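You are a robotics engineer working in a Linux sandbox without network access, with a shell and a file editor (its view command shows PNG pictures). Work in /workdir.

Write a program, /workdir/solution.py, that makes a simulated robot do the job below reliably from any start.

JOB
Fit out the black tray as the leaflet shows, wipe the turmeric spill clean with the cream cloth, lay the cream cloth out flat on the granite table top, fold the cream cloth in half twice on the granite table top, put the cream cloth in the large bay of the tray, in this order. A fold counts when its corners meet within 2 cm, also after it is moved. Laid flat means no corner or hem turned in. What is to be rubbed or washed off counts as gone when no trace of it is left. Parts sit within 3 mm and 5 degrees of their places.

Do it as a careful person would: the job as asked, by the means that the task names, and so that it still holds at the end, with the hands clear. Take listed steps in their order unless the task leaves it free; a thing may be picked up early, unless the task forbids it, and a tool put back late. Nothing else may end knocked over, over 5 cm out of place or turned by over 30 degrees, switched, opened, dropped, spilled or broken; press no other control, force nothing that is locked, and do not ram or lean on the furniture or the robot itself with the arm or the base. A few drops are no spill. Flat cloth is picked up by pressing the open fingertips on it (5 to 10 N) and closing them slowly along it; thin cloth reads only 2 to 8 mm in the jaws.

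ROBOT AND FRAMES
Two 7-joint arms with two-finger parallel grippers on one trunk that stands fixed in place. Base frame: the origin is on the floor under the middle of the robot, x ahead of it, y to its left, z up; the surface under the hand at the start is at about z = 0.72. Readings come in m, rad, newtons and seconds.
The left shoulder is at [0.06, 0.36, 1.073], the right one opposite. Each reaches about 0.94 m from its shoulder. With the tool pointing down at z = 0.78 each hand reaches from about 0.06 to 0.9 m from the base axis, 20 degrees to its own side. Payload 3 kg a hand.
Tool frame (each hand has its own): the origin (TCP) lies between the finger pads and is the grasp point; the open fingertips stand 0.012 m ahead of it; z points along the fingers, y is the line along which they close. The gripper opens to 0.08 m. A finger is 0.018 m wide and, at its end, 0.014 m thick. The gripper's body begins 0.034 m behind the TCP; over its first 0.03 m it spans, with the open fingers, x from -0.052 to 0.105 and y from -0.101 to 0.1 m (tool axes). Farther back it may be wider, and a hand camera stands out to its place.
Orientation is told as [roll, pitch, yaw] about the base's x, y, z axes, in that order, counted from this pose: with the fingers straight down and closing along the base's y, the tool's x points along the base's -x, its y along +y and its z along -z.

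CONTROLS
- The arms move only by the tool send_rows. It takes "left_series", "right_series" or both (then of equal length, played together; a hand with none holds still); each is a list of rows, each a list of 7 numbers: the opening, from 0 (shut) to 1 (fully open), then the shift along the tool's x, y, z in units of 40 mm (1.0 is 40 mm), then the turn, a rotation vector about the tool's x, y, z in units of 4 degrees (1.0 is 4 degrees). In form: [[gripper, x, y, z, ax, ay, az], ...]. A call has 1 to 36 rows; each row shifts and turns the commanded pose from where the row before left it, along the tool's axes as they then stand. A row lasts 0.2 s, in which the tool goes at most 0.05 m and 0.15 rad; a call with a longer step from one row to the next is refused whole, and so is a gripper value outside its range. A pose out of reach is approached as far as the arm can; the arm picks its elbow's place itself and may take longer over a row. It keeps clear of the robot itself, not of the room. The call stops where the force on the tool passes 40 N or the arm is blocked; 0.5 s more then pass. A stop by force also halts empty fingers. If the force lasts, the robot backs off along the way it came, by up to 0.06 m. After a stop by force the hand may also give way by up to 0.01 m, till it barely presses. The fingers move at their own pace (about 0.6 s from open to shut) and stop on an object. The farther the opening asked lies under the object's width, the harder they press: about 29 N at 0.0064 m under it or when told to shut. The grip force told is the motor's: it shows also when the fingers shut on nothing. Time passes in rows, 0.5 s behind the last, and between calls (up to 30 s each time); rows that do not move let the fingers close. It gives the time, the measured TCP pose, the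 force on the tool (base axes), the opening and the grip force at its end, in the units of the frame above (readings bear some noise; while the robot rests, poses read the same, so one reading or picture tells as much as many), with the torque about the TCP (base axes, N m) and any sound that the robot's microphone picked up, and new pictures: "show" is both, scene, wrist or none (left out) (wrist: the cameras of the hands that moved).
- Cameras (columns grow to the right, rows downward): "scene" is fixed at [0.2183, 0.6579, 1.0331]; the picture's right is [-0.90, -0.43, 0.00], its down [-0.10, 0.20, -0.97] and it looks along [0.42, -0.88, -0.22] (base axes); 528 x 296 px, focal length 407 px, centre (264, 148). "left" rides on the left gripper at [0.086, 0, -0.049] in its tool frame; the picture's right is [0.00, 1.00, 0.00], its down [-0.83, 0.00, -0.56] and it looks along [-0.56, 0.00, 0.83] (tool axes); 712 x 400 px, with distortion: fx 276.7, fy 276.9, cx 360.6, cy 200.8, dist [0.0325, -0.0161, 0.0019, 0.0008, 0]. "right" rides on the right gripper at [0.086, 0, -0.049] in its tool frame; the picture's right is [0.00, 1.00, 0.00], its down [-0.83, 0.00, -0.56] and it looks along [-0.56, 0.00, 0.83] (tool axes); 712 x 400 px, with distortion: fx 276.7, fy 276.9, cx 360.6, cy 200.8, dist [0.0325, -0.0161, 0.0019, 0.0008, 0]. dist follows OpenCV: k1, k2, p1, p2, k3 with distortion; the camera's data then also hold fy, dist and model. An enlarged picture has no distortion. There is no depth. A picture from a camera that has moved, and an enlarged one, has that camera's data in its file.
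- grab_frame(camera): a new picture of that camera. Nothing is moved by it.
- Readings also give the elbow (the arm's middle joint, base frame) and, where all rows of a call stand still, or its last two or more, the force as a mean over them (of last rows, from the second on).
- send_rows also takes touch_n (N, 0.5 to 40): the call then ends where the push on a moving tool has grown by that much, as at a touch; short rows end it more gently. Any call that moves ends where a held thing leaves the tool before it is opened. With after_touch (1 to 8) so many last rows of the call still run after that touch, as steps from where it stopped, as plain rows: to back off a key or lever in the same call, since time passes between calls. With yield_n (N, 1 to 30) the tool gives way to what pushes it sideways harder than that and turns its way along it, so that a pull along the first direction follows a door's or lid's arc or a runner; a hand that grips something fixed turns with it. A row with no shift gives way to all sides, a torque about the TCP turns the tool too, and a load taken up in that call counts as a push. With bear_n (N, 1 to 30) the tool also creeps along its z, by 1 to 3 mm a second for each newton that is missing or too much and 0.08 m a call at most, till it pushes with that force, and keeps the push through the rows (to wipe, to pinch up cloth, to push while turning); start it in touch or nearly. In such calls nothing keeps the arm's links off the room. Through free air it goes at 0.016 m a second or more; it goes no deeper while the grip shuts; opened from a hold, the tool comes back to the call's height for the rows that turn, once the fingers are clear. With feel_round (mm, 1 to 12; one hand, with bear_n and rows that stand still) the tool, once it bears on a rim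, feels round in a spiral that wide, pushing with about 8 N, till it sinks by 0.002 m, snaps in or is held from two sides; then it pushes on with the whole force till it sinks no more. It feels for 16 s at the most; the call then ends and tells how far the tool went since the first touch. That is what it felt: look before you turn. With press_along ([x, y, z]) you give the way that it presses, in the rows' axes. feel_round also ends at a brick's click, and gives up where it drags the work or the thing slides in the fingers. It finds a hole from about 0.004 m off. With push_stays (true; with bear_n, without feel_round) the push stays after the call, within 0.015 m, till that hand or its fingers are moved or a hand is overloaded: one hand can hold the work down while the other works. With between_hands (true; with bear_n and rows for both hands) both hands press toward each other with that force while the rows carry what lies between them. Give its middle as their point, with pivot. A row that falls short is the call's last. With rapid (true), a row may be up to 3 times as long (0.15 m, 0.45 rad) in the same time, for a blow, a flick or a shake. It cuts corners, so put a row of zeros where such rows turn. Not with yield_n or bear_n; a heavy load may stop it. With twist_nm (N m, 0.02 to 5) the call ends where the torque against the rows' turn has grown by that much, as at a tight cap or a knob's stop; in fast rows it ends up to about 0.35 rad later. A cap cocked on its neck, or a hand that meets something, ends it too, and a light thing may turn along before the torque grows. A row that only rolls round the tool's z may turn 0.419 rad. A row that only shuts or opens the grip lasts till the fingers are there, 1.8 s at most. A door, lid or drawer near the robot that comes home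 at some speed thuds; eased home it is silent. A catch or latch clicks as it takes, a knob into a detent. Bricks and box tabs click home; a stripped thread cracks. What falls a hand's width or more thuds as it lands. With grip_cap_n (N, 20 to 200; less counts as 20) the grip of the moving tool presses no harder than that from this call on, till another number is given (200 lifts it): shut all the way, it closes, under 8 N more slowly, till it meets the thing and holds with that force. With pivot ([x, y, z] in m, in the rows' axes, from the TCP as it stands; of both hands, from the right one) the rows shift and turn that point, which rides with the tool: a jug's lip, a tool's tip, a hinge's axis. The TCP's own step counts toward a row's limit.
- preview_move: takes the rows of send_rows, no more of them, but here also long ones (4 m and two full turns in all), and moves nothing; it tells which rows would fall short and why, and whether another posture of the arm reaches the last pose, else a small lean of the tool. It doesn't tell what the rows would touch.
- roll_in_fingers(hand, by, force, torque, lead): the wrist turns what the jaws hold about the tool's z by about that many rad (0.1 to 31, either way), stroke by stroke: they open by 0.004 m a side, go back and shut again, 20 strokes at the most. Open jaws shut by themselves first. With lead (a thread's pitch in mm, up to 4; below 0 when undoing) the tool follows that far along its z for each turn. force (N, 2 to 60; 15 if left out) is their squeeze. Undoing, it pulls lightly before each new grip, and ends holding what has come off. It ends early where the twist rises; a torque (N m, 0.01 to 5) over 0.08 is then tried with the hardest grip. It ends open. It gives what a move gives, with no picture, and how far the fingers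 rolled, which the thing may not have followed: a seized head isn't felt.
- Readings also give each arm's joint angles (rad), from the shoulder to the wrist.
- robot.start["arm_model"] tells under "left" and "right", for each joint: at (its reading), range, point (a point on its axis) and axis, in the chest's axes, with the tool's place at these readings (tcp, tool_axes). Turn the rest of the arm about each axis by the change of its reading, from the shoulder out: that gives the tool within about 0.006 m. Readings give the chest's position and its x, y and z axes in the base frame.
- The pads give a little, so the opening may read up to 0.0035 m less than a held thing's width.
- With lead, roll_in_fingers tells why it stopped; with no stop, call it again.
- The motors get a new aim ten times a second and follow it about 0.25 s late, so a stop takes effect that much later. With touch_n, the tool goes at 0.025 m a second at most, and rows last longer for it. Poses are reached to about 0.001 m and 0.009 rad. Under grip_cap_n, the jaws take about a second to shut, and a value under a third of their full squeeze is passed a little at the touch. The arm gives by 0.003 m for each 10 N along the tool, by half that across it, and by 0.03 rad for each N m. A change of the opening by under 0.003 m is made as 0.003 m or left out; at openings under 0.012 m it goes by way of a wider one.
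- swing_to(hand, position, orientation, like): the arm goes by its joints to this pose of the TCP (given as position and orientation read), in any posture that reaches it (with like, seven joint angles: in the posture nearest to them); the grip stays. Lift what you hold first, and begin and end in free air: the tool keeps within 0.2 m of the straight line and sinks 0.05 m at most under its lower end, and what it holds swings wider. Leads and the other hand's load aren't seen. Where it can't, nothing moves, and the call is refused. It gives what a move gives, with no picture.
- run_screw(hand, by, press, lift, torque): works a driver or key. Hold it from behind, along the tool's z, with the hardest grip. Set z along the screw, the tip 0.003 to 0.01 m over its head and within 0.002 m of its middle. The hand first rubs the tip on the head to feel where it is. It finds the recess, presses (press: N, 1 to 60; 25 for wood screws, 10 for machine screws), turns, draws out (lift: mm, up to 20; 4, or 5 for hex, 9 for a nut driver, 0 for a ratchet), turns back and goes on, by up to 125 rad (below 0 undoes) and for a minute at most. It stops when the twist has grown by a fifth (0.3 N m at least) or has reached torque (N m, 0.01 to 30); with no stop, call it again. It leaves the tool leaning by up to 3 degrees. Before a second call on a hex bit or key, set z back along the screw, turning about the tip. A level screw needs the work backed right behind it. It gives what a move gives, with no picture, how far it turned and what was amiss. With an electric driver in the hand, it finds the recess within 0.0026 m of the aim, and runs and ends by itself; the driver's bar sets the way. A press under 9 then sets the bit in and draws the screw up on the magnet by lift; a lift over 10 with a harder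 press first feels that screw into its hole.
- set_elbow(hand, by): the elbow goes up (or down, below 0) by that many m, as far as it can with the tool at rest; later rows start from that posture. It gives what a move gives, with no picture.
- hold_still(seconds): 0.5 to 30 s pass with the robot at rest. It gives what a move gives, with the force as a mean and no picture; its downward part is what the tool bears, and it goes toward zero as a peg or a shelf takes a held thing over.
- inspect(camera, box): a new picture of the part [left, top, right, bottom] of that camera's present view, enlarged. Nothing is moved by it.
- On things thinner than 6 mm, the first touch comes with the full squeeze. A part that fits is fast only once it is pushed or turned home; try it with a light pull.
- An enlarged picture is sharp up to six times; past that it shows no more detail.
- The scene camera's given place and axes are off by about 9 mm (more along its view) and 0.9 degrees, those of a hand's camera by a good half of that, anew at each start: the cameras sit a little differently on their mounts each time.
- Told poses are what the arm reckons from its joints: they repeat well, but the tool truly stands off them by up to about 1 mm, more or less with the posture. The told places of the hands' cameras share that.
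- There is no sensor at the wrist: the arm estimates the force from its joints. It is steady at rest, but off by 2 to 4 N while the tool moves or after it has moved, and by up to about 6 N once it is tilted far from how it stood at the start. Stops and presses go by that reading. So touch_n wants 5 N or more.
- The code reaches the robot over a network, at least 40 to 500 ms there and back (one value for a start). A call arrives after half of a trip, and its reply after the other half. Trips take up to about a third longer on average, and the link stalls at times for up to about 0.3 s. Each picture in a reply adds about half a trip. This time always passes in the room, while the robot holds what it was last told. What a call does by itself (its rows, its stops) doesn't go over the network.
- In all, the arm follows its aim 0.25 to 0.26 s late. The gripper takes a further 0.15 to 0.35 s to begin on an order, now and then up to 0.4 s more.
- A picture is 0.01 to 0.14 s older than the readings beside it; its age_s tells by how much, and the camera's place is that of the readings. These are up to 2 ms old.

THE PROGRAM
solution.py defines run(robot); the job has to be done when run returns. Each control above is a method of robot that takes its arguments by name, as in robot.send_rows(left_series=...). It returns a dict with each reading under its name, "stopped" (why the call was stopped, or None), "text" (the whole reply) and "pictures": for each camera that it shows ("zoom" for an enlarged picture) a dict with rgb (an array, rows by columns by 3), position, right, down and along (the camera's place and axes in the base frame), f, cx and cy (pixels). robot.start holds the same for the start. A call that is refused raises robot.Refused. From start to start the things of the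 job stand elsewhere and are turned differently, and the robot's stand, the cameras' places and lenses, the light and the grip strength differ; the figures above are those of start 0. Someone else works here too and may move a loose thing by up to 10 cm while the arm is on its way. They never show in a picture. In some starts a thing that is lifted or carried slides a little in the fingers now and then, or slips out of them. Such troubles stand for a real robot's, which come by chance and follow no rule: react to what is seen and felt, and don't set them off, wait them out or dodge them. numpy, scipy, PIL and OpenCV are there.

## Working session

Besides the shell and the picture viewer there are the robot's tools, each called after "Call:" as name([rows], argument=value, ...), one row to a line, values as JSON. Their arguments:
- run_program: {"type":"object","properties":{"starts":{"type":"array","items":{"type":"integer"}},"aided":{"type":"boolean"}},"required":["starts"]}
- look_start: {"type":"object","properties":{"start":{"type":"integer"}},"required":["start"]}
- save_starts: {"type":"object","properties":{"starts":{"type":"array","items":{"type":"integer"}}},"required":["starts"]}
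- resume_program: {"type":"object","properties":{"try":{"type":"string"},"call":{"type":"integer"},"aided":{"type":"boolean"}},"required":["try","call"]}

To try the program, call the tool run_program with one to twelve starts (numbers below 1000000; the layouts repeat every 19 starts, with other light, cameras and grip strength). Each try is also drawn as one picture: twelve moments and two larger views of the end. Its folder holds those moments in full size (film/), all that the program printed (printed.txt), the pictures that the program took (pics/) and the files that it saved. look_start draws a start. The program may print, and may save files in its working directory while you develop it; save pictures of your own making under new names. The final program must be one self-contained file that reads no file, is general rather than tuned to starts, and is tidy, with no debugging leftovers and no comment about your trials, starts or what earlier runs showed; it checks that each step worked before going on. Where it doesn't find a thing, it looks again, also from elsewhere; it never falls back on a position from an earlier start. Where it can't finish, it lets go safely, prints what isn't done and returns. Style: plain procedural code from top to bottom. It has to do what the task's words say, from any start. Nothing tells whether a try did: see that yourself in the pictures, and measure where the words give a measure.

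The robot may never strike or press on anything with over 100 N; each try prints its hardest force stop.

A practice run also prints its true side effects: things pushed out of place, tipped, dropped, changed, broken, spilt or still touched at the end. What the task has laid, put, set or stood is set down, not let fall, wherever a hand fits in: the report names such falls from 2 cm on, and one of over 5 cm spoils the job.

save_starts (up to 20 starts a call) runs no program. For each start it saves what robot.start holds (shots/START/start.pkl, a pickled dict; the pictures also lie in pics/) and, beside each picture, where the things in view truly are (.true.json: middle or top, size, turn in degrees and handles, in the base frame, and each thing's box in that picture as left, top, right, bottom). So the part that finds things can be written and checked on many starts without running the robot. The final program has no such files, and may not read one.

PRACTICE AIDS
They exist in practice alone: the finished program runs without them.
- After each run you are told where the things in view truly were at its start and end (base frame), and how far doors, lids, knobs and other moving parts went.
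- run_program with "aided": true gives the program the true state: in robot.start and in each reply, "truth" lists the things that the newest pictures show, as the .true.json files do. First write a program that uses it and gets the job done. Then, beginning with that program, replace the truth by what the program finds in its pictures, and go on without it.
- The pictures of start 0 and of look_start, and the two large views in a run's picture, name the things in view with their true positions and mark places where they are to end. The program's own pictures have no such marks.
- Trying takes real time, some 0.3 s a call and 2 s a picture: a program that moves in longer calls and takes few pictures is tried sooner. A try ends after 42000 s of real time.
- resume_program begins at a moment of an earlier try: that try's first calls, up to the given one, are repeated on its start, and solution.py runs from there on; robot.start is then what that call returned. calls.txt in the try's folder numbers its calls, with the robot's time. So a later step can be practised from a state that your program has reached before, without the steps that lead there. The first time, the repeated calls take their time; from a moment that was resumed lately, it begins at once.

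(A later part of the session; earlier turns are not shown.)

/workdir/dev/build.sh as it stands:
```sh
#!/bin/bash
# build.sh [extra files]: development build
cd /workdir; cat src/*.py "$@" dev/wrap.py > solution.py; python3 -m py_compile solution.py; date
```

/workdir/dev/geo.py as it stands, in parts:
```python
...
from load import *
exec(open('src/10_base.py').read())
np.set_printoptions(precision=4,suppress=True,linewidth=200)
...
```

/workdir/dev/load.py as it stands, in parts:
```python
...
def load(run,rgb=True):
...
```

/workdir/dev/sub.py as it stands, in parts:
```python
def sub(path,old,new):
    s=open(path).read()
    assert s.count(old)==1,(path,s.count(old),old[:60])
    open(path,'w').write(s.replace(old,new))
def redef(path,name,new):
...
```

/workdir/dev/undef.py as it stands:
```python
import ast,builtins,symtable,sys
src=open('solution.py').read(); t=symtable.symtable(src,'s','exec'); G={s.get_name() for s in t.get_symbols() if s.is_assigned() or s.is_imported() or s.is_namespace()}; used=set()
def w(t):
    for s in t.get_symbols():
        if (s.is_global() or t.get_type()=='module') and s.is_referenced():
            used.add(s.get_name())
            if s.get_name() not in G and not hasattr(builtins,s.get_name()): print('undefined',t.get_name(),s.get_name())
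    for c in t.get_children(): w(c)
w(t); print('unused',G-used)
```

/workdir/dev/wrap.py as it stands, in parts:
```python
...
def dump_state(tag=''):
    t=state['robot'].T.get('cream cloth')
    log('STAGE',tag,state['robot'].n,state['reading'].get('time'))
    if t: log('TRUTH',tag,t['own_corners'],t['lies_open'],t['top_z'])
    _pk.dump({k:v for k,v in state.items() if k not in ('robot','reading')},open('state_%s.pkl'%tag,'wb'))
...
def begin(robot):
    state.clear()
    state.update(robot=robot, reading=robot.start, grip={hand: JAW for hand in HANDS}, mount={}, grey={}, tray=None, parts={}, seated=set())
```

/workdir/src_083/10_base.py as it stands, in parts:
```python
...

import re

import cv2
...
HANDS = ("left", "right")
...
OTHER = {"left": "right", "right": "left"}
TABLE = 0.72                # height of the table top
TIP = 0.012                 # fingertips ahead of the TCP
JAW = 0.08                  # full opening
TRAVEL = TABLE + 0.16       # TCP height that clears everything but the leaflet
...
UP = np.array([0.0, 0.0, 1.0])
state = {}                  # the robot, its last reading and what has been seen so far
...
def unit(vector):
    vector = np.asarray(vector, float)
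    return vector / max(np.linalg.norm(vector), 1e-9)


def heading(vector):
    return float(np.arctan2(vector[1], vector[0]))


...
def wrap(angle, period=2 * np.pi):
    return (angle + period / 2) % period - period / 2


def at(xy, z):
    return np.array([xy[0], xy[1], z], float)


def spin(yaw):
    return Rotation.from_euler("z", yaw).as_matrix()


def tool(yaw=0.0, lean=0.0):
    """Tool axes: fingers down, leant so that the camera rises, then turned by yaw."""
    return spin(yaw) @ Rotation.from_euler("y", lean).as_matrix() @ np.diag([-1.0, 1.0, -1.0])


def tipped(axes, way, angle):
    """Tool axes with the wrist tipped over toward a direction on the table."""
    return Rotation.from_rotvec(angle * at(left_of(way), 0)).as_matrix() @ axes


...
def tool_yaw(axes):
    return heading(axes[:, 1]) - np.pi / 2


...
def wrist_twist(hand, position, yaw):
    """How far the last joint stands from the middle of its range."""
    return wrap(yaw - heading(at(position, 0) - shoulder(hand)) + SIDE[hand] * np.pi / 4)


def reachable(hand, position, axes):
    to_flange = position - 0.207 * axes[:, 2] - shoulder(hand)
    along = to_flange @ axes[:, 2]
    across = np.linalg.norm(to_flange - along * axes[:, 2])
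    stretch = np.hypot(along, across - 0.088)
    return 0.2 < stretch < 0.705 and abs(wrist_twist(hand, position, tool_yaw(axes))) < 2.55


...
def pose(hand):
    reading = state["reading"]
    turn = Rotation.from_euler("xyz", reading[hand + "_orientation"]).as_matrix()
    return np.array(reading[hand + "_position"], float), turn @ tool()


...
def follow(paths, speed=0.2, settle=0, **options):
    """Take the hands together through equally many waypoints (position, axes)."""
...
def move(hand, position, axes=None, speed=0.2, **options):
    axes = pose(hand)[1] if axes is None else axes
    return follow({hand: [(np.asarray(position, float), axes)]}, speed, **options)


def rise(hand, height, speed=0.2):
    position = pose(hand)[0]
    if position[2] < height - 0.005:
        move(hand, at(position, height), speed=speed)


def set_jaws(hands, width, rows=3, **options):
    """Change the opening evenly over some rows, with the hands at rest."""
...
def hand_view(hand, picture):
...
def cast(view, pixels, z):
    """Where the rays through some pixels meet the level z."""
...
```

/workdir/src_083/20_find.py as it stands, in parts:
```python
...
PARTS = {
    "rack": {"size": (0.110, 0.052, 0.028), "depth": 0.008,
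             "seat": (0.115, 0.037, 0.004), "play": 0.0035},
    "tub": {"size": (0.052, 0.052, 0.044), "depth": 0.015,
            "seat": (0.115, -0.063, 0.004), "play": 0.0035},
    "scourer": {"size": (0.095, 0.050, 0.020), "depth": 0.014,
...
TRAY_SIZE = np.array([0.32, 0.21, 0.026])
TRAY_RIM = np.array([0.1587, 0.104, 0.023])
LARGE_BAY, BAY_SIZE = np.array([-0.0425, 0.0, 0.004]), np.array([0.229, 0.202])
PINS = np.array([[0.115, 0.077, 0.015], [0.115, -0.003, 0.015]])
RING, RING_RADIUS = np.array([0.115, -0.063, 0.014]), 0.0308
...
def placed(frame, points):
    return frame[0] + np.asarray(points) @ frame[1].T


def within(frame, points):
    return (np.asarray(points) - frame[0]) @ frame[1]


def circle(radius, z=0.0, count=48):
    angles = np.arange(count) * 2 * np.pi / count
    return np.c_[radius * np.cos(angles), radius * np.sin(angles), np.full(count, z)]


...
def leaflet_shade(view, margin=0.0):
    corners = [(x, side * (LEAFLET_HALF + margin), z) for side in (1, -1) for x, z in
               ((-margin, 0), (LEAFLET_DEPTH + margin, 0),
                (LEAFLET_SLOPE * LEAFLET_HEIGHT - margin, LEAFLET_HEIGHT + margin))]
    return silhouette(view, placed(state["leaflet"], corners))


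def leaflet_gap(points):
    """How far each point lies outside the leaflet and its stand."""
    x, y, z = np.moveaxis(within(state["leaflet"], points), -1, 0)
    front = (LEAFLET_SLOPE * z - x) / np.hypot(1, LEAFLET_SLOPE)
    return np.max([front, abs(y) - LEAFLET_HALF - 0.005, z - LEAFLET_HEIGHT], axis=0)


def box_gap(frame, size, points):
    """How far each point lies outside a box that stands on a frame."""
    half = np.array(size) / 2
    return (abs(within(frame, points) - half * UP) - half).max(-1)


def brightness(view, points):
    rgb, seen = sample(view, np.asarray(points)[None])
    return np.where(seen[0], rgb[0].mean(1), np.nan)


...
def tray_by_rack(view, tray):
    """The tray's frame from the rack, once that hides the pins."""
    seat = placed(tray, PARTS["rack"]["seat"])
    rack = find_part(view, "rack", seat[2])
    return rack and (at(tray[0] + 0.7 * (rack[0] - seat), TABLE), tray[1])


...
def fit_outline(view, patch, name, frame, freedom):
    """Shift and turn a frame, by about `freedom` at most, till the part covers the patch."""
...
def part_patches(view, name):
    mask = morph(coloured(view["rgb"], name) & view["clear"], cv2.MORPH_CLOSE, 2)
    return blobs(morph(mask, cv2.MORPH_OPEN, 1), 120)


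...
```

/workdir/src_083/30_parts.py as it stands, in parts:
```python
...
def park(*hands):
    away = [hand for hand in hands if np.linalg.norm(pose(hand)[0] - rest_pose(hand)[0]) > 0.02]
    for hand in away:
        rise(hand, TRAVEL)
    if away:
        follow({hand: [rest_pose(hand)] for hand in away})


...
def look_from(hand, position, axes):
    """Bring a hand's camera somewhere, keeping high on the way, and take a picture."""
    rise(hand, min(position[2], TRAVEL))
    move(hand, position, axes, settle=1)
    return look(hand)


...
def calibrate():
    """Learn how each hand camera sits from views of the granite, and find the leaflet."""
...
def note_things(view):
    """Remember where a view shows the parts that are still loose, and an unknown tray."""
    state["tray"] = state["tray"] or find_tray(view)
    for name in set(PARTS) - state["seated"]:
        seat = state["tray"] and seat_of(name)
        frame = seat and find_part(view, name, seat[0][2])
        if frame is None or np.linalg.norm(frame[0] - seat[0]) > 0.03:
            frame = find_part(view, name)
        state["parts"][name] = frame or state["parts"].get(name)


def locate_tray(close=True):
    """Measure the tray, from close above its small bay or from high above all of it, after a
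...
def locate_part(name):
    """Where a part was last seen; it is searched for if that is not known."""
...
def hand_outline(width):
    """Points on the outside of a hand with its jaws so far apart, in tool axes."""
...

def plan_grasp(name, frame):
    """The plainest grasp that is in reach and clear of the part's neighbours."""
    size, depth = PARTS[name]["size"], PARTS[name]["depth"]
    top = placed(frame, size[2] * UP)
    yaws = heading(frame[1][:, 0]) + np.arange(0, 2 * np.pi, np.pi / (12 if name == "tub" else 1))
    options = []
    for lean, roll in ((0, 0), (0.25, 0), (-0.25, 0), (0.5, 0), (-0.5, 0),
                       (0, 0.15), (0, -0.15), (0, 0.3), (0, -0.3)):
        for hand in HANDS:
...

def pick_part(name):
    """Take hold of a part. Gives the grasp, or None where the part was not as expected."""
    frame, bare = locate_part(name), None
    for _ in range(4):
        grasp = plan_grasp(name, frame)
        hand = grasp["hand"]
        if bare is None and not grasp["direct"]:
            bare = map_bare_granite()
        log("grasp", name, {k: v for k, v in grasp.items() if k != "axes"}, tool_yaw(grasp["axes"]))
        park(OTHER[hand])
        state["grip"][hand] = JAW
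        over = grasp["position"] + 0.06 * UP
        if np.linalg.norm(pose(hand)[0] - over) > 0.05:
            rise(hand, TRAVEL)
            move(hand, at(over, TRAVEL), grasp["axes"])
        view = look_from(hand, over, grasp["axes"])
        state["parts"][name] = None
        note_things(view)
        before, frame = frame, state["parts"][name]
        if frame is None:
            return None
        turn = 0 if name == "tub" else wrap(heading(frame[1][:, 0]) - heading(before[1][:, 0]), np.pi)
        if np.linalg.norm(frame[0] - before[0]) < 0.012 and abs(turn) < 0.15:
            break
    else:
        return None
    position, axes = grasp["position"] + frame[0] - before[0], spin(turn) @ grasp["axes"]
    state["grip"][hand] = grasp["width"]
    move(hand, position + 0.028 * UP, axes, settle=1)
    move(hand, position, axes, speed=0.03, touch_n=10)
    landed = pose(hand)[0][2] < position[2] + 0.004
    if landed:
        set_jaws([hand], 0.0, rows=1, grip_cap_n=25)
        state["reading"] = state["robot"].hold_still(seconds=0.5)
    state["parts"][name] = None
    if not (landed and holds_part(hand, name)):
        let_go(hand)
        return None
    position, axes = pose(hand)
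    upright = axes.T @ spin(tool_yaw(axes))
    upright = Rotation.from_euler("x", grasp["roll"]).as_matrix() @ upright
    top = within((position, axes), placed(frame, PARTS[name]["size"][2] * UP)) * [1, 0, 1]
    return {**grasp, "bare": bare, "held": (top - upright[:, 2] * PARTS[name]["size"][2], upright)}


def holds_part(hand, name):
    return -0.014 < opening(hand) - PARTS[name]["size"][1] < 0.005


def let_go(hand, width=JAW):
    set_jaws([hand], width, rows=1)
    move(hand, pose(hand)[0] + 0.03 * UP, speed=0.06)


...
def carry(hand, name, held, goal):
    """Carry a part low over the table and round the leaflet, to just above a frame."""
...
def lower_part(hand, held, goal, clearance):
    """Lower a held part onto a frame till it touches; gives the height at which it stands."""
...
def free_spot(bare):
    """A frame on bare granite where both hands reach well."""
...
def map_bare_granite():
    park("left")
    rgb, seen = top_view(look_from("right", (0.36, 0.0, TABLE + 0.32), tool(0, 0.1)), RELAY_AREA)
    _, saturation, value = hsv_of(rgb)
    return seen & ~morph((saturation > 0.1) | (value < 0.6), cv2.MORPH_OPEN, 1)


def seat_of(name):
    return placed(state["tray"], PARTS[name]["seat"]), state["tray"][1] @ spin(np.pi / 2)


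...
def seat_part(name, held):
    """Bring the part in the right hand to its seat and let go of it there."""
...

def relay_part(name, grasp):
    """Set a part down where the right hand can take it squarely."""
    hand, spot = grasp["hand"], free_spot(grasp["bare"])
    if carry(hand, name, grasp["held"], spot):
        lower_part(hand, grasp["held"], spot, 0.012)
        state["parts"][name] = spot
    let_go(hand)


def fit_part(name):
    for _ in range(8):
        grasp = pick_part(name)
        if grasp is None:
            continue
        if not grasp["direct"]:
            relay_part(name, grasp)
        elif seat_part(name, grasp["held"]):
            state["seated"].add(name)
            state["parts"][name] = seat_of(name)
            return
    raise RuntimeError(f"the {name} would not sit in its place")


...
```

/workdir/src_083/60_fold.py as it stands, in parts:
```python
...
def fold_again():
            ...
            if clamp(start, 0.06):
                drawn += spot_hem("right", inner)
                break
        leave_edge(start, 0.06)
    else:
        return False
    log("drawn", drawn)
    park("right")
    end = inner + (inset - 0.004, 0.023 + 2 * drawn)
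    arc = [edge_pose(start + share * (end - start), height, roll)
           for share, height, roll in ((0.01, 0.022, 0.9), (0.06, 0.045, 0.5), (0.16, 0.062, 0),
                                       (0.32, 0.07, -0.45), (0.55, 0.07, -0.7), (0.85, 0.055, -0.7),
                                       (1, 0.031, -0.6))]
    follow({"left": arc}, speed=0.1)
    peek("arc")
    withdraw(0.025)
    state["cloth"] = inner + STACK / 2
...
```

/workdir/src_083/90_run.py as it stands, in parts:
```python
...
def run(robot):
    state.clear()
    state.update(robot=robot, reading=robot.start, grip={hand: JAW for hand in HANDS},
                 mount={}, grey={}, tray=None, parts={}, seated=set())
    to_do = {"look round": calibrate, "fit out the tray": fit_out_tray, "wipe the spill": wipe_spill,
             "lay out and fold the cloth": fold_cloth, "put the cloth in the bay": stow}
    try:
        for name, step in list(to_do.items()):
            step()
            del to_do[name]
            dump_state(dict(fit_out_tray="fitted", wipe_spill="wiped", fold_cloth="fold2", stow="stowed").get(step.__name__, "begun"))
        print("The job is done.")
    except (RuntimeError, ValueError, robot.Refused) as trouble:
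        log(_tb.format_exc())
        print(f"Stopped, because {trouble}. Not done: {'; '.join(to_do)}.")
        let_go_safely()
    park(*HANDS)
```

```bash
cd /workdir && python3 - <<'E'
import sys; sys.path.insert(0,'dev')
from sub import *
F='src/20_find.py'; P='src/30_parts.py'
redef(F,'find_part','''
def fit_tilted(view, patch, name, frame):
    """Like fit_outline, for a part that has fallen onto something and lies at a slant."""
    fits = []
    for way in circle(1.0, count=4) @ frame[1].T:
        trial = frame[0] + 0.015 * UP, tipped(frame[1], way, 0.4)
        for _ in range(3):
            trial, error, cut = fit_outline(view, patch, name, trial, (0.03, 0.03, 0.01, 0.2, 0.2, 0.2))
        fits.append((trial, error, cut))
    return min(fits, key=lambda fit: fit[1])


def find_part(view, name, level=TABLE, fallen=False):
    """The frame under a part that stands upright on about the given level, or has fallen there."""
    size = PARTS[name]["size"]
    best, least = None, 0.004
    for patch in part_patches(view, name)[:4]:
        pixels = np.argwhere(patch)[:, ::-1]
        points = cast(view, pixels, level + size[2])[:, :2]
        centre, sides, angle = cv2.minAreaRect(points.astype(np.float32))
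        if leaflet_shade(view)[patch].all() and within(state["leaflet"], at(centre, 0))[0] > -0.02:
            continue
        yaw = 0 if name == "tub" else np.radians(angle + (90 if sides[0] < sides[1] else 0))
        frame, error, cut = fit_outline(view, patch, name, (at(centre, level), spin(yaw)),
                                        (0.03, 0.03, 1e-5, 1e-4, 1e-4, 1e-4 if name == "tub" else 0.3))
        log("  part", name, frame[0], round(np.degrees(heading(frame[1][:, 0])), 1), round(error * 1000, 2), round(cut, 2))
        if fallen and error > 0.001:
            tilted = fit_tilted(view, patch, name, frame)
            log("  tilted", placed(tilted[0], size[2] / 2 * UP), tilted[0][1][:, 2], round(tilted[1] * 1000, 2))
            if tilted[1] < 0.6 * error:
                frame, error, cut = tilted
        if error < least and cut < 0.35:
            best, least = frame, error
    return best
''')
sub(F,'''def brightness(view, points):''','''def wall_gap(points):
    """How far each point lies from the table top and from the tray's rim and partition."""
    x, y, z = within(state["tray"], points).T
    outside = np.maximum(abs(x) - TRAY_RIM[0], abs(y) - TRAY_RIM[1])
    sideways = np.minimum(abs(outside), np.maximum(abs(x - PARTITION), outside)) - 0.004
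    return np.minimum(np.maximum(sideways, z - TRAY_SIZE[2] + 0.002), z)


def brightness(view, points):''')
sub(F,'''PINS = np.array(''','''PARTITION = 0.0735
PINS = np.array(''')
sub(P,'''        frame = seat and find_part(view, name, seat[0][2])
        if frame is None or np.linalg.norm(frame[0] - seat[0]) > 0.03:
            frame = find_part(view, name)
''','''        frame = seat and find_part(view, name, seat[0][2], name in state["fallen"])
        if frame is None or np.linalg.norm(frame[0] - seat[0]) > 0.03:
            frame = find_part(view, name, TABLE, name in state["fallen"])
''')
redef(P,'plan_grasp','''
def like_turns(name, frame):
    """The axes of a frame, turned in all ways that leave the part looking the same."""
    step = np.pi / 12 if name == "tub" else np.pi
    return [frame[1] @ spin(turn) for turn in np.arange(0, 2 * np.pi, step)]


def plan_grasp(name, frame):
    """The plainest grasp that is in reach and clear of the part's neighbours."""
    size, depth = PARTS[name]["size"], PARTS[name]["depth"]
    options = []
    for lean, roll in ((0, 0), (0.25, 0), (-0.25, 0), (0.5, 0), (-0.5, 0),
                       (0, 0.15), (0, -0.15), (0, 0.3), (0, -0.3)):
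        for hand, turned in itertools.product(HANDS, like_turns(name, frame)):
            axes = turned @ tool(0, lean) @ Rotation.from_euler("x", roll).as_matrix()
            direct = hand == "right" and lean == roll == 0
            sunk = depth if direct else min(0.014 + 0.02 * abs(roll), size[2] - 0.045 * abs(roll))
            position = placed(frame, (size[2] + TIP - sunk) * UP)
            if not all(reachable(hand, position + lift * turned[:, 2], axes) for lift in (0, 0.07)):
                continue
            for width in (size[1] + 0.018, size[1] + 0.008):
                points = placed((position, axes), hand_outline(width))
                gap = min([leaflet_gap(points).min(), wall_gap(points).min()]
                          + [box_gap(other, PARTS[n]["size"], points).min()
                             for n, other in state["parts"].items() if n != name and other])
                cost = (2 * (not direct) + 2 * abs(lean) + 8 * abs(roll) - 10 * width
                        + 0.2 * abs(wrist_twist(hand, position, tool_yaw(axes)))
                        + 2000 * max(0, 0.004 - gap))
                options.append({"cost": cost, "hand": hand, "position": position, "axes": axes,
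                                "width": width, "direct": direct, "lean": lean, "gap": gap})
    best = min(options, key=lambda option: option["cost"], default=None)
    if best is None or best["gap"] < -0.008:
        raise RuntimeError(f"the {name} lies where no hand can take it")
    return best
''')
redef(P,'pick_part','''
def pick_part(name):
    """Take hold of a part. Gives the grasp, or None where the part was not as expected."""
    frame, bare = locate_part(name), None
    for _ in range(4):
        grasp = plan_grasp(name, frame)
        hand = grasp["hand"]
        if bare is None and not grasp["direct"]:
            bare = map_bare_granite()
        log("grasp", name, {k: np.round(v, 4).tolist() if k != "hand" else v for k, v in grasp.items() if k != "axes"}, grasp["axes"][:, 2], round(tool_yaw(grasp["axes"]), 2))
        park(OTHER[hand])
        state["grip"][hand] = JAW
        over = grasp["position"] + 0.06 * frame[1][:, 2]
        if np.linalg.norm(pose(hand)[0] - over) > 0.05:
            rise(hand, TRAVEL)
            move(hand, at(over, TRAVEL), grasp["axes"])
        view = look_from(hand, over, grasp["axes"])
        state["parts"][name] = None
        note_things(view)
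        before, frame = frame, state["parts"][name]
        if frame is None:
            return None
        turn = max((turned @ before[1].T for turned in like_turns(name, frame)), key=np.trace)
        if np.linalg.norm(frame[0] - before[0]) < 0.012 and Rotation.from_matrix(turn).magnitude() < 0.15:
            break
    else:
        return None
    position, axes = frame[0] + turn @ (grasp["position"] - before[0]), turn @ grasp["axes"]
    state["grip"][hand] = grasp["width"]
    move(hand, position + 0.028 * frame[1][:, 2], axes, settle=1)
    move(hand, position, axes, speed=0.03, touch_n=10)
    landed = pose(hand)[0][2] < position[2] + 0.004
    if landed:
        set_jaws([hand], 0.0, rows=1, grip_cap_n=25)
        state["reading"] = state["robot"].hold_still(seconds=0.5)
    state["parts"][name] = None
    if not (landed and holds_part(hand, name)):
        let_go(hand)
        return None
    height, upright = PARTS[name]["size"][2], tool(0, grasp["lean"]).T
    top = within(pose(hand), placed(frame, height * UP)) * [1, 0, 1]
    slant = np.arccos(min(frame[1][2, 2], 1))
    if slant > 0.02:
        position, axes = pose(hand)
        follow({hand: [(position + 0.012 * frame[1][:, 2], axes),
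                       (position + 0.03 * UP, tipped(axes, unit(frame[1][:2, 2]), -slant))]}, speed=0.06)
    return {**grasp, "bare": bare, "held": (top - height * upright[:, 2], upright)}
''')
redef(P,'fit_part','''
def fit_part(name):
    for _ in range(8):
        grasp = pick_part(name)
        if grasp and grasp["direct"] and seat_part(name, grasp["held"]):
            state["seated"].add(name)
            state["parts"][name] = seat_of(name)
            return
        if grasp is None or grasp["direct"] or not relay_part(name, grasp):
            state["fallen"].add(name)
    raise RuntimeError(f"the {name} would not sit in its place")
''')
redef(P,'relay_part','''
def relay_part(name, grasp):
    """Set a part down where the right hand can take it squarely."""
    hand, spot = grasp["hand"], free_spot(grasp["bare"])
    arrived = carry(hand, name, grasp["held"], spot)
    if arrived:
        lower_part(hand, grasp["held"], spot, 0.012)
        state["parts"][name] = spot
    let_go(hand)
    return arrived
''')
sub('src/10_base.py','import re\n','import itertools\nimport re\n')
sub('src/90_run.py','seated=set())','seated=set(), fallen=set())')
sub('dev/wrap.py','seated=set())','seated=set(), fallen=set())')
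sub('src/60_fold.py','(inset - 0.004, 0.023','(inset, 0.023')
E
cat dev/load.py; cat > dev/tv.py <<'E'
# tv.py RUN name from_call : refit a fallen part in all later pictures, compare with the truth
import sys,glob,pickle,time; sys.path.insert(0,'dev')
from load import *
for f in sorted(glob.glob('src/*.py')): exec(open(f).read())
def log(*a): pass
np.set_printoptions(precision=3,suppress=True)
r=glob.glob('runs/'+sys.argv[1])[0]; name=sys.argv[2]
C=load(r,rgb=False); state.update(pickle.load(open(r+'/state_begun.pkl','rb')))
for k in range(int(sys.argv[3]),min(len(C),int(sys.argv[4]))):
    if C[k][0]!='grab_frame': continue
    h=C[k][1]['camera']; state['reading']=[c[2] for c in C[:k] if 'time' in c[2] and 'left_position' in c[2]][-1]; p=C[k][2]['pictures'][h]; p['rgb']=cv2.imread(p['file'])[...,::-1].copy(); view=hand_view(h,p)
    t=[x for x in C[k][2]['truth'] if name in x['name']]; t0=time.time()
    f=find_part(view,name,TABLE,True)
    print(k,t and (t[0]['centre'],t[0]['yaw'],t[0].get('tilt')),f and (np.round(1000*(placed(f,PARTS[name]['size'][2]/2*UP)-t[0]['centre'])),round(np.degrees(heading(f[1][:,0]))),round(np.degrees(np.arccos(f[1][2,2]))),f[1][:,2]),round(time.time()-t0,1))
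E
python3 dev/tv.py 083_start432 rack 24 45
```

```text
import pickle,glob,cv2,os,re,numpy as np
def load(run,rgb=True):
    d=run if os.path.isdir(run) else 'runs/'+run
    C=[]
    with open(d+'/calls.pkl','rb') as f:
        while True:
            try: C.append(pickle.load(f))
            except EOFError: break
    for cam in ('left','right','scene','zoom'):
        fs=sorted(glob.glob(f'{d}/pics/*_{cam}.png'),key=lambda f:int(os.path.basename(f).split('_')[0]))
        ps=[c[2]['pictures'][cam] for c in C if cam in c[2]['pictures']]
        if len(fs)!=len(ps): fs=fs[len(fs)-len(ps):] if len(fs)>len(ps) else [None]*(len(ps)-len(fs))+fs
        for f,p in zip(fs,ps):
            p['file']=f
            if rgb and f: p['rgb']=cv2.imread(f)[...,::-1].copy()
    return C
def truths(C):
    T={}
    for c in C:
        for x in c[2].get('truth') or []: T[x['name']]=x
    return T
25 ([0.706, -0.219, 0.752], -97.0, 14) None 0.4
30 ([0.706, -0.219, 0.752], -97.0, 14) (array([ 11.,   0., -13.]), 83, 16, array([ 0.115, -0.245,  0.963])) 0.3
33 ([0.706, -0.219, 0.752], -97.0, 14) (array([-1.,  3., -1.]), 83, 13, array([ 0.011, -0.23 ,  0.973])) 0.4
36 ([0.706, -0.219, 0.752], -97.0, 14) (array([ 11.,  -0., -13.]), 82, 15, array([ 0.116, -0.231,  0.966])) 0.4
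39 ([0.706, -0.219, 0.752], -97.0, 14) (array([-1.,  3., -1.]), 83, 13, array([ 0.008, -0.232,  0.973])) 0.5
42 ([0.706, -0.219, 0.752], -97.0, 14) (array([ 11.,  -0., -12.]), 83, 16, array([ 0.116, -0.243,  0.963])) 0.4
```

```bash
cd /workdir && grep -n "fallen" src/*.py | cut -c1-140 && cat > dev/drop.py <<'E'


# ---- forced drops over the tray (development only)
_carry, _play = carry, play
_D = {"armed": None, "done": set()}
def carry(hand, name, held, goal):
    if name not in _D["done"] and np.linalg.norm(goal[0] - seat_of(name)[0]) < 0.01:
        _D["armed"] = name
    return _carry(hand, name, held, goal)
def play(tracks, **options):
    name = _D["armed"]
    if name and "right" in tracks:
        t = tracks["right"]
        if np.linalg.norm((t[-1][0] - seat_of(name)[0])[:2]) < 0.02:
            rows = [i for i, p in enumerate(t[:-1]) if within(state["tray"], p[0])[1] < 0.15]
            k = int(_D["rng"].choice(rows))
            _D["armed"] = None; _D["done"].add(name)
            t = t[:k + 1]
            t = t[:-2] + [(*p[:2], JAW) for p in t[-2:] + t[-1:]]
            _play({"right": t})
            set_jaws(["right"], 0.0, rows=1)
            state["robot"].grab_frame(camera="right")
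            x = [v for n, v in state["robot"].T.items() if name in n][0]
            log("DROP", name, within(state["tray"], t[-1][0]), within(state["tray"], x["centre"]), x["yaw"], x.get("tilt"))
            return False
    return _play(tracks, **options)
def run(robot):
    begin(robot)
    _D["rng"] = np.random.default_rng(int(robot.start["pictures"]["left"]["rgb"].sum()))
    calibrate(); dump_state("begun")
    locate_tray()
    for name in PARTS:
        try:
            fit_part(name); log("RESULT", name, "ok", state["reading"]["time"])
        except RuntimeError as e:
            log("RESULT", name, e); print(name, e)
            if name == "rack": break
E
dev/build.sh dev/drop.py; python3 dev/undef.py
```

```text
src/20_find.py:290:    """Like fit_outline, for a part that has fallen onto something and lies at a slant."""
src/20_find.py:300:def find_part(view, name, level=TABLE, fallen=False):
src/20_find.py:301:    """The frame under a part that stands upright on about the given level, or has fallen there."""
src/20_find.py:314:        if fallen and error > 0.001:
src/30_parts.py:77:        frame = seat and find_part(view, name, seat[0][2], name in state["fallen"])
src/30_parts.py:79:            frame = find_part(view, name, TABLE, name in state["fallen"])
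src/30_parts.py:357:            state["fallen"].add(name)
src/90_run.py:17:                 mount={}, grey={}, tray=None, parts={}, seated=set(), fallen=set())
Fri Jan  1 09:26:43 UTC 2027
unused set()
```

Call:
run_program(starts=[418,419,420,421,422,423,424,425,430,431,434,435], aided=true)

```text
start 418: the program ran to its end; ended at 31 s after 8 calls; force stops 0; side effects: none; picture: runs/084_start418/film.png
truly, at the start (base frame, m): yellow rack middle [0.742, -0.272, 0.734], turned -100.0 degrees; white soap tub middle [0.706, -0.069, 0.742], turned -57.0 degrees; green scourer middle [0.601, -0.287, 0.73], turned 88.0 degrees; cream cloth middle [0.582, 0.195, 0.725], its own corners [[0.594, 0.227, 0.725], [0.382, 0.143, 0.724], [0.515, 0.233, 0.722], [0.785, 0.244, 0.721]], 57% lying open; turmeric spill middle [0.59, -0.15, 0.72], turned -90.0 degrees; granite table top top [0.65, -0.15, 0.72], turned -90.0 degrees; large bay of the tray top [0.602, -0.485, 0.724], turned -90.0 degrees; black tray middle [0.645, -0.485, 0.733], turned -90.0 degrees
truly, at the end (base frame, m): yellow rack middle [0.742, -0.272, 0.734], turned -100.0 degrees; white soap tub middle [0.706, -0.069, 0.742], turned -57.0 degrees; green scourer middle [0.601, -0.287, 0.73], turned 88.0 degrees; cream cloth middle [0.582, 0.195, 0.725], its own corners [[0.594, 0.227, 0.725], [0.382, 0.143, 0.724], [0.515, 0.233, 0.722], [0.785, 0.244, 0.721]], 57% lying open; turmeric spill middle [0.59, -0.15, 0.72], turned -90.0 degrees; granite table top top [0.65, -0.15, 0.72], turned -90.0 degrees; large bay of the tray top [0.602, -0.485, 0.724], turned -90.0 degrees; black tray middle [0.645, -0.485, 0.733], turned -90.0 degrees; leaflet middle [0.934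, -0.135, 0.853], turned -96.0 degrees
EXC numpy._core._exceptions._UFuncOutputCastingError: Cannot cast ufunc 'multiply' output from dtype('float64') to dtype('bool') with casting rule 'same_kind'

start 419: the program ran to its end; ended at 29 s after 8 calls; force stops 0; side effects: none; picture: runs/084_start419/film.png
truly, at the start (base frame, m): yellow rack middle [0.654, -0.241, 0.734], turned 118.0 degrees; white soap tub middle [0.707, 0.032, 0.742], turned -92.0 degrees; green scourer middle [0.743, -0.107, 0.73], turned -44.0 degrees; cream cloth middle [0.601, 0.231, 0.725], its own corners [[0.607, 0.264, 0.725], [0.416, 0.141, 0.724], [0.528, 0.255, 0.722], [0.79, 0.32, 0.721]], 57% lying open; turmeric spill middle [0.59, -0.1, 0.72], turned -90.0 degrees; granite table top top [0.65, -0.1, 0.72], turned -90.0 degrees; large bay of the tray top [0.602, -0.435, 0.724], turned -90.0 degrees; black tray middle [0.645, -0.435, 0.733], turned -90.0 degrees
truly, at the end (base frame, m): yellow rack middle [0.654, -0.241, 0.734], turned 118.0 degrees; white soap tub middle [0.707, 0.032, 0.742], turned -92.0 degrees; green scourer middle [0.743, -0.107, 0.73], turned -44.0 degrees; cream cloth middle [0.601, 0.231, 0.725], its own corners [[0.607, 0.264, 0.725], [0.416, 0.141, 0.724], [0.528, 0.255, 0.722], [0.79, 0.32, 0.721]], 57% lying open; turmeric spill middle [0.59, -0.1, 0.72], turned -90.0 degrees; granite table top top [0.65, -0.1, 0.72], turned -90.0 degrees; black tray middle [0.645, -0.435, 0.733], turned -90.0 degrees; leaflet middle [0.937, -0.093, 0.853], turned -91.0 degrees
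EXC numpy._core._exceptions._UFuncOutputCastingError: Cannot cast ufunc 'multiply' output from dtype('float64') to dtype('bool') with casting rule 'same_kind'

start 420: the program ran to its end; ended at 33 s after 11 calls; force stops 0; side effects: none; picture: runs/084_start420/film.png
truly, at the start (base frame, m): yellow rack middle [0.761, 0.063, 0.734], turned 108.0 degrees; white soap tub middle [0.686, 0.175, 0.742], turned -104.0 degrees; green scourer middle [0.632, -0.002, 0.73], turned -79.0 degrees; cream cloth middle [0.642, 0.349, 0.725], its own corners [[0.645, 0.381, 0.724], [0.47, 0.236, 0.724], [0.566, 0.363, 0.722], [0.818, 0.461, 0.721]], 57% lying open; turmeric spill middle [0.59, 0.05, 0.72], turned -90.0 degrees; granite table top top [0.65, 0.05, 0.72], turned -90.0 degrees; large bay of the tray top [0.602, -0.285, 0.724], turned -90.0 degrees; black tray middle [0.645, -0.285, 0.733], turned -90.0 degrees
truly, at the end (base frame, m): yellow rack middle [0.761, 0.063, 0.734], turned 108.0 degrees; white soap tub middle [0.686, 0.175, 0.742], turned -104.0 degrees; green scourer middle [0.632, -0.002, 0.73], turned -79.0 degrees; cream cloth middle [0.642, 0.349, 0.725], its own corners [[0.645, 0.381, 0.724], [0.47, 0.236, 0.724], [0.566, 0.363, 0.722], [0.818, 0.461, 0.721]], 57% lying open; turmeric spill middle [0.59, 0.05, 0.72], turned -90.0 degrees; granite table top top [0.65, 0.05, 0.72], turned -90.0 degrees; large bay of the tray top [0.602, -0.285, 0.724], turned -90.0 degrees
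EXC numpy._core._exceptions._UFuncOutputCastingError: Cannot cast ufunc 'multiply' output from dtype('float64') to dtype('bool') with casting rule 'same_kind'

start 421: the program ran to its end; ended at 29 s after 8 calls; force stops 0; side effects: none; picture: runs/084_start421/film.png
truly, at the start (base frame, m): yellow rack middle [0.659, -0.189, 0.734], turned -89.0 degrees; white soap tub middle [0.586, -0.081, 0.742], turned 144.0 degrees; green scourer middle [0.732, -0.041, 0.73], turned -5.0 degrees; cream cloth middle [0.632, 0.263, 0.725], its own corners [[0.646, 0.295, 0.725], [0.431, 0.216, 0.724], [0.567, 0.303, 0.722], [0.837, 0.307, 0.721]], 57% lying open; turmeric spill middle [0.64, -0.05, 0.72], turned -90.0 degrees; granite table top top [0.7, -0.05, 0.72], turned -90.0 degrees; large bay of the tray top [0.652, -0.385, 0.724], turned -90.0 degrees; black tray middle [0.695, -0.385, 0.733], turned -90.0 degrees
truly, at the end (base frame, m): yellow rack middle [0.659, -0.189, 0.734], turned -89.0 degrees; white soap tub middle [0.586, -0.081, 0.742], turned 144.0 degrees; green scourer middle [0.732, -0.041, 0.73], turned -5.0 degrees; cream cloth middle [0.632, 0.263, 0.725], its own corners [[0.646, 0.295, 0.725], [0.431, 0.216, 0.724], [0.567, 0.303, 0.722], [0.837, 0.307, 0.721]], 57% lying open; turmeric spill middle [0.64, -0.05, 0.72], turned -90.0 degrees; granite table top top [0.7, -0.05, 0.72], turned -90.0 degrees; large bay of the tray top [0.652, -0.385, 0.724], turned -90.0 degrees; black tray middle [0.695, -0.385, 0.733], turned -90.0 degrees; leaflet middle [0.995, -0.023, 0.853], turned -86.0 degrees
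EXC numpy._core._exceptions._UFuncOutputCastingError: Cannot cast ufunc 'multiply' output from dtype('float64') to dtype('bool') with casting rule 'same_kind'

start 422: the program ran to its end; ended at 29 s after 8 calls; force stops 0; side effects: none; picture: runs/084_start422/film.png
truly, at the start (base frame, m): yellow rack middle [0.673, -0.198, 0.734], turned -48.0 degrees; white soap tub middle [0.771, -0.067, 0.742], turned 74.0 degrees; green scourer middle [0.572, -0.03, 0.73], turned 109.0 degrees; cream cloth middle [0.604, 0.242, 0.725], its own corners [[0.595, 0.276, 0.725], [0.472, 0.083, 0.724], [0.528, 0.234, 0.722], [0.74, 0.4, 0.721]], 56% lying open; turmeric spill middle [0.59, -0.1, 0.72], turned -90.0 degrees; granite table top top [0.65, -0.1, 0.72], turned -90.0 degrees; large bay of the tray top [0.602, -0.435, 0.724], turned -90.0 degrees; black tray middle [0.645, -0.435, 0.733], turned -90.0 degrees
truly, at the end (base frame, m): yellow rack middle [0.673, -0.198, 0.734], turned -48.0 degrees; white soap tub middle [0.771, -0.067, 0.742], turned 74.0 degrees; green scourer middle [0.572, -0.03, 0.73], turned 109.0 degrees; cream cloth middle [0.604, 0.242, 0.725], its own corners [[0.595, 0.276, 0.725], [0.472, 0.083, 0.724], [0.528, 0.234, 0.722], [0.74, 0.4, 0.721]], 56% lying open; turmeric spill middle [0.59, -0.1, 0.72], turned -90.0 degrees; granite table top top [0.65, -0.1, 0.72], turned -90.0 degrees; black tray middle [0.645, -0.435, 0.733], turned -90.0 degrees; leaflet middle [0.966, -0.058, 0.853], turned -92.0 degrees
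EXC numpy._core._exceptions._UFuncOutputCastingError: Cannot cast ufunc 'multiply' output from dtype('float64') to dtype('bool') with casting rule 'same_kind'

start 423: the program ran to its end; ended at 30 s after 8 calls; force stops 0; side effects: none; picture: runs/084_start423/film.png
truly, at the start (base frame, m): yellow rack middle [0.586, -0.119, 0.734], turned 1.0 degrees; white soap tub middle [0.559, 0.0, 0.742], turned -94.0 degrees; green scourer middle [0.778, -0.011, 0.73], turned -40.0 degrees; cream cloth middle [0.642, 0.249, 0.725], its own corners [[0.645, 0.281, 0.724], [0.47, 0.136, 0.724], [0.566, 0.263, 0.722], [0.818, 0.361, 0.721]], 57% lying open; turmeric spill middle [0.59, -0.05, 0.72], turned -90.0 degrees; granite table top top [0.65, -0.05, 0.72], turned -90.0 degrees; large bay of the tray top [0.602, -0.385, 0.724], turned -90.0 degrees; black tray middle [0.645, -0.385, 0.733], turned -90.0 degrees; leaflet middle [0.96, -0.007, 0.853], turned -93.0 degrees
truly, at the end (base frame, m): yellow rack middle [0.586, -0.119, 0.734], turned 1.0 degrees; white soap tub middle [0.559, 0.0, 0.742], turned -94.0 degrees; green scourer middle [0.778, -0.011, 0.73], turned -40.0 degrees; cream cloth middle [0.642, 0.249, 0.725], its own corners [[0.645, 0.281, 0.724], [0.47, 0.136, 0.724], [0.566, 0.263, 0.722], [0.818, 0.361, 0.721]], 57% lying open; turmeric spill middle [0.59, -0.05, 0.72], turned -90.0 degrees; granite table top top [0.65, -0.05, 0.72], turned -90.0 degrees; large bay of the tray top [0.602, -0.385, 0.724], turned -90.0 degrees; black tray middle [0.645, -0.385, 0.733], turned -90.0 degrees; leaflet middle [0.96, -0.007, 0.853], turned -93.0 degrees
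EXC numpy._core._exceptions._UFuncOutputCastingError: Cannot cast ufunc 'multiply' output from dtype('float64') to dtype('bool') with casting rule 'same_kind'

start 424: the program ran to its end; ended at 34 s after 8 calls; force stops 0; side effects: none; picture: runs/084_start424/film.png
truly, at the start (base frame, m): yellow rack middle [0.657, -0.221, 0.734], turned 53.0 degrees; white soap tub middle [0.827, -0.237, 0.742], turned -45.0 degrees; green scourer middle [0.822, -0.022, 0.73], turned 19.0 degrees; cream cloth middle [0.68, 0.24, 0.725], its own corners [[0.683, 0.274, 0.725], [0.503, 0.134, 0.724], [0.606, 0.258, 0.722], [0.862, 0.343, 0.721]], 57% lying open; turmeric spill middle [0.64, -0.1, 0.72], turned -90.0 degrees; granite table top top [0.7, -0.1, 0.72], turned -90.0 degrees; large bay of the tray top [0.652, -0.435, 0.724], turned -90.0 degrees; black tray middle [0.695, -0.435, 0.733], turned -90.0 degrees
truly, at the end (base frame, m): yellow rack middle [0.657, -0.221, 0.734], turned 53.0 degrees; white soap tub middle [0.827, -0.237, 0.742], turned -45.0 degrees; green scourer middle [0.822, -0.022, 0.73], turned 19.0 degrees; cream cloth middle [0.68, 0.24, 0.725], its own corners [[0.683, 0.274, 0.725], [0.503, 0.134, 0.724], [0.606, 0.258, 0.722], [0.862, 0.343, 0.721]], 57% lying open; turmeric spill middle [0.64, -0.1, 0.72], turned -90.0 degrees; granite table top top [0.7, -0.1, 0.72], turned -90.0 degrees; large bay of the tray top [0.652, -0.435, 0.724], turned -90.0 degrees; black tray middle [0.695, -0.435, 0.733], turned -90.0 degrees; leaflet middle [1.016, -0.109, 0.853], turned -92.0 degrees
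EXC numpy._core._exceptions._UFuncOutputCastingError: Cannot cast ufunc 'multiply' output from dtype('float64') to dtype('bool') with casting rule 'same_kind'

start 425: the program ran to its end; ended at 30 s after 8 calls; force stops 0; side effects: none; picture: runs/084_start425/film.png
truly, at the start (base frame, m): yellow rack middle [0.624, -0.198, 0.734], turned 25.0 degrees; white soap tub middle [0.537, -0.059, 0.742], turned -44.0 degrees; green scourer middle [0.724, -0.085, 0.73], turned -25.0 degrees; cream cloth middle [0.584, 0.253, 0.725], its own corners [[0.577, 0.286, 0.725], [0.443, 0.102, 0.724], [0.507, 0.249, 0.722], [0.728, 0.404, 0.721]], 57% lying open; turmeric spill middle [0.59, -0.05, 0.72], turned -90.0 degrees; granite table top top [0.65, -0.05, 0.72], turned -90.0 degrees; large bay of the tray top [0.602, -0.385, 0.724], turned -90.0 degrees; black tray middle [0.645, -0.385, 0.733], turned -90.0 degrees
truly, at the end (base frame, m): yellow rack middle [0.624, -0.198, 0.734], turned 25.0 degrees; white soap tub middle [0.537, -0.059, 0.742], turned -44.0 degrees; green scourer middle [0.724, -0.085, 0.73], turned -25.0 degrees; cream cloth middle [0.584, 0.253, 0.725], its own corners [[0.577, 0.286, 0.725], [0.443, 0.102, 0.724], [0.507, 0.249, 0.722], [0.728, 0.404, 0.721]], 57% lying open; turmeric spill middle [0.59, -0.05, 0.72], turned -90.0 degrees; granite table top top [0.65, -0.05, 0.72], turned -90.0 degrees; large bay of the tray top [0.602, -0.385, 0.724], turned -90.0 degrees; black tray middle [0.645, -0.385, 0.733], turned -90.0 degrees; leaflet middle [0.948, -0.038, 0.853], turned -86.0 degrees
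EXC numpy._core._exceptions._UFuncOutputCastingError: Cannot cast ufunc 'multiply' output from dtype('float64') to dtype('bool') with casting rule 'same_kind'

start 430: the program ran to its end; ended at 32 s after 8 calls; force stops 0; side effects: none; picture: runs/084_start430/film.png
truly, at the start (base frame, m): yellow rack middle [0.523, 0.012, 0.734], turned 83.0 degrees; white soap tub middle [0.745, 0.041, 0.742], turned -77.0 degrees; green scourer middle [0.618, -0.127, 0.73], turned 161.0 degrees; cream cloth middle [0.638, 0.311, 0.725], its own corners [[0.637, 0.345, 0.725], [0.47, 0.191, 0.724], [0.562, 0.322, 0.722], [0.81, 0.428, 0.721]], 57% lying open; turmeric spill middle [0.59, -0.05, 0.72], turned -90.0 degrees; granite table top top [0.65, -0.05, 0.72], turned -90.0 degrees; large bay of the tray top [0.602, -0.385, 0.724], turned -90.0 degrees; black tray middle [0.645, -0.385, 0.733], turned -90.0 degrees; leaflet middle [0.892, -0.001, 0.853], turned -91.0 degrees
truly, at the end (base frame, m): yellow rack middle [0.523, 0.012, 0.734], turned 83.0 degrees; white soap tub middle [0.745, 0.041, 0.742], turned -77.0 degrees; green scourer middle [0.618, -0.127, 0.73], turned 161.0 degrees; cream cloth middle [0.638, 0.311, 0.725], its own corners [[0.637, 0.345, 0.725], [0.47, 0.191, 0.724], [0.562, 0.322, 0.722], [0.81, 0.428, 0.721]], 57% lying open; turmeric spill middle [0.59, -0.05, 0.72], turned -90.0 degrees; granite table top top [0.65, -0.05, 0.72], turned -90.0 degrees; large bay of the tray top [0.602, -0.385, 0.724], turned -90.0 degrees; black tray middle [0.645, -0.385, 0.733], turned -90.0 degrees; leaflet middle [0.892, -0.001, 0.853], turned -91.0 degrees
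EXC numpy._core._exceptions._UFuncOutputCastingError: Cannot cast ufunc 'multiply' output from dtype('float64') to dtype('bool') with casting rule 'same_kind'

start 431: the program ran to its end; ended at 32 s after 8 calls; force stops 0; side effects: none; picture: runs/084_start431/film.png
truly, at the start (base frame, m): yellow rack middle [0.587, 0.029, 0.734], turned -69.0 degrees; white soap tub middle [0.837, 0.151, 0.742], turned -99.0 degrees; green scourer middle [0.741, -0.135, 0.73], turned -85.0 degrees; cream cloth middle [0.656, 0.339, 0.725], its own corners [[0.664, 0.372, 0.725], [0.464, 0.264, 0.724], [0.585, 0.369, 0.722], [0.852, 0.411, 0.721]], 57% lying open; turmeric spill middle [0.64, 0.0, 0.72], turned -90.0 degrees; granite table top top [0.7, 0.0, 0.72], turned -90.0 degrees; large bay of the tray top [0.652, -0.335, 0.724], turned -90.0 degrees; black tray middle [0.695, -0.335, 0.733], turned -90.0 degrees
truly, at the end (base frame, m): yellow rack middle [0.587, 0.029, 0.734], turned -69.0 degrees; white soap tub middle [0.837, 0.151, 0.742], turned -99.0 degrees; green scourer middle [0.741, -0.135, 0.73], turned -85.0 degrees; cream cloth middle [0.656, 0.339, 0.725], its own corners [[0.664, 0.372, 0.725], [0.464, 0.264, 0.724], [0.585, 0.369, 0.722], [0.852, 0.411, 0.721]], 57% lying open; turmeric spill middle [0.64, 0.0, 0.72], turned -90.0 degrees; granite table top top [0.7, 0.0, 0.72], turned -90.0 degrees; large bay of the tray top [0.652, -0.335, 0.724], turned -90.0 degrees; black tray middle [0.695, -0.335, 0.733], turned -90.0 degrees; leaflet middle [1.008, 0.0, 0.853], turned -88.0 degrees
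EXC numpy._core._exceptions._UFuncOutputCastingError: Cannot cast ufunc 'multiply' output from dtype('float64') to dtype('bool') with casting rule 'same_kind'

start 434: the program ran to its end; ended at 28 s after 8 calls; force stops 0; side effects: none; picture: runs/084_start434/film.png
truly, at the start (base frame, m): yellow rack middle [0.681, -0.094, 0.734], turned -116.0 degrees; white soap tub middle [0.694, 0.186, 0.742], turned -79.0 degrees; green scourer middle [0.617, 0.11, 0.73], turned 97.0 degrees; cream cloth middle [0.634, 0.366, 0.725], its own corners [[0.636, 0.4, 0.725], [0.462, 0.253, 0.724], [0.559, 0.381, 0.722], [0.812, 0.475, 0.721]], 56% lying open; turmeric spill middle [0.59, 0.05, 0.72], turned -90.0 degrees; granite table top top [0.65, 0.05, 0.72], turned -90.0 degrees; large bay of the tray top [0.602, -0.285, 0.724], turned -90.0 degrees; black tray middle [0.645, -0.285, 0.733], turned -90.0 degrees; leaflet middle [0.94, 0.049, 0.853], turned -90.0 degrees
truly, at the end (base frame, m): yellow rack middle [0.681, -0.094, 0.734], turned -116.0 degrees; white soap tub middle [0.694, 0.186, 0.742], turned -79.0 degrees; green scourer middle [0.617, 0.11, 0.73], turned 97.0 degrees; cream cloth middle [0.634, 0.366, 0.725], its own corners [[0.636, 0.4, 0.725], [0.462, 0.253, 0.724], [0.559, 0.381, 0.722], [0.812, 0.475, 0.721]], 56% lying open; turmeric spill middle [0.59, 0.05, 0.72], turned -90.0 degrees; granite table top top [0.65, 0.05, 0.72], turned -90.0 degrees; large bay of the tray top [0.602, -0.285, 0.724], turned -90.0 degrees; black tray middle [0.645, -0.285, 0.733], turned -90.0 degrees; leaflet middle [0.94, 0.049, 0.853], turned -90.0 degrees
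EXC numpy._core._exceptions._UFuncOutputCastingError: Cannot cast ufunc 'multiply' output from dtype('float64') to dtype('bool') with casting rule 'same_kind'

start 435: the program ran to its end; ended at 28 s after 8 calls; force stops 0; side effects: none; picture: runs/084_start435/film.png
truly, at the start (base frame, m): yellow rack middle [0.64, -0.149, 0.734], turned -113.0 degrees; white soap tub middle [0.628, 0.026, 0.742], turned -90.0 degrees; green scourer middle [0.712, 0.002, 0.73], turned 104.0 degrees; cream cloth middle [0.606, 0.27, 0.725], its own corners [[0.609, 0.304, 0.725], [0.431, 0.162, 0.724], [0.531, 0.287, 0.722], [0.786, 0.376, 0.721]], 56% lying open; turmeric spill middle [0.59, -0.05, 0.72], turned -90.0 degrees; granite table top top [0.65, -0.05, 0.72], turned -90.0 degrees; large bay of the tray top [0.603, -0.385, 0.724], turned -90.0 degrees; black tray middle [0.645, -0.385, 0.733], turned -90.0 degrees; leaflet middle [0.895, -0.011, 0.853], turned -90.0 degrees
truly, at the end (base frame, m): yellow rack middle [0.64, -0.149, 0.734], turned -113.0 degrees; white soap tub middle [0.628, 0.026, 0.742], turned -90.0 degrees; green scourer middle [0.712, 0.002, 0.73], turned 104.0 degrees; cream cloth middle [0.606, 0.27, 0.725], its own corners [[0.609, 0.304, 0.725], [0.431, 0.162, 0.724], [0.531, 0.287, 0.722], [0.786, 0.376, 0.721]], 56% lying open; turmeric spill middle [0.59, -0.05, 0.72], turned -90.0 degrees; granite table top top [0.65, -0.05, 0.72], turned -90.0 degrees; large bay of the tray top [0.603, -0.385, 0.724], turned -90.0 degrees; black tray middle [0.645, -0.385, 0.733], turned -90.0 degrees; leaflet middle [0.895, -0.011, 0.853], turned -90.0 degrees
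EXC numpy._core._exceptions._UFuncOutputCastingError: Cannot cast ufunc 'multiply' output from dtype('float64') to dtype('bool') with casting rule 'same_kind'
```

```bash
cd /workdir && rm -rf runs/084_* && python3 - <<'E'
import sys; sys.path.insert(0,'dev')
from sub import *
sub('src/30_parts.py','''{k: np.round(v, 4).tolist() if k != "hand" else v for k, v in grasp.items() if k != "axes"}, grasp["axes"][:, 2]''','''hand, grasp["direct"], grasp["position"], np.array([grasp[k] for k in ("width", "lean", "gap")]), grasp["axes"][:, 2]''')
E
dev/build.sh dev/drop.py
```

```text
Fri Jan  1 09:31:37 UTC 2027
```

Call:
run_program(starts=[419], aided=true)

```text
start 419: the program ran to its end; ended at 202 s after 120 calls; force stops 0; side effects: none; picture: runs/085_start419/film.png
truly, at the start (base frame, m): yellow rack middle [0.654, -0.241, 0.734], turned 118.0 degrees; white soap tub middle [0.707, 0.032, 0.742], turned -92.0 degrees; green scourer middle [0.743, -0.107, 0.73], turned -44.0 degrees; cream cloth middle [0.601, 0.231, 0.725], its own corners [[0.607, 0.264, 0.725], [0.416, 0.141, 0.724], [0.528, 0.255, 0.722], [0.79, 0.32, 0.721]], 57% lying open; turmeric spill middle [0.59, -0.1, 0.72], turned -90.0 degrees; granite table top top [0.65, -0.1, 0.72], turned -90.0 degrees; large bay of the tray top [0.602, -0.435, 0.724], turned -90.0 degrees; black tray middle [0.645, -0.435, 0.733], turned -90.0 degrees
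truly, at the end (base frame, m): yellow rack middle [0.762, -0.398, 0.738], turned 90.0 degrees; white soap tub middle [0.773, -0.505, 0.755], turned -87.0 degrees; green scourer middle [0.763, -0.398, 0.762], turned -90.0 degrees; cream cloth middle [0.601, 0.231, 0.725], its own corners [[0.607, 0.264, 0.725], [0.416, 0.141, 0.724], [0.528, 0.255, 0.722], [0.79, 0.32, 0.721]], 57% lying open; turmeric spill middle [0.59, -0.1, 0.72], turned -90.0 degrees; granite table top top [0.65, -0.1, 0.72], turned -90.0 degrees; large bay of the tray top [0.605, -0.435, 0.724], turned -90.0 degrees; black tray middle [0.647, -0.435, 0.733], turned -90.0 degrees
tub the tub was not found standing upright
```

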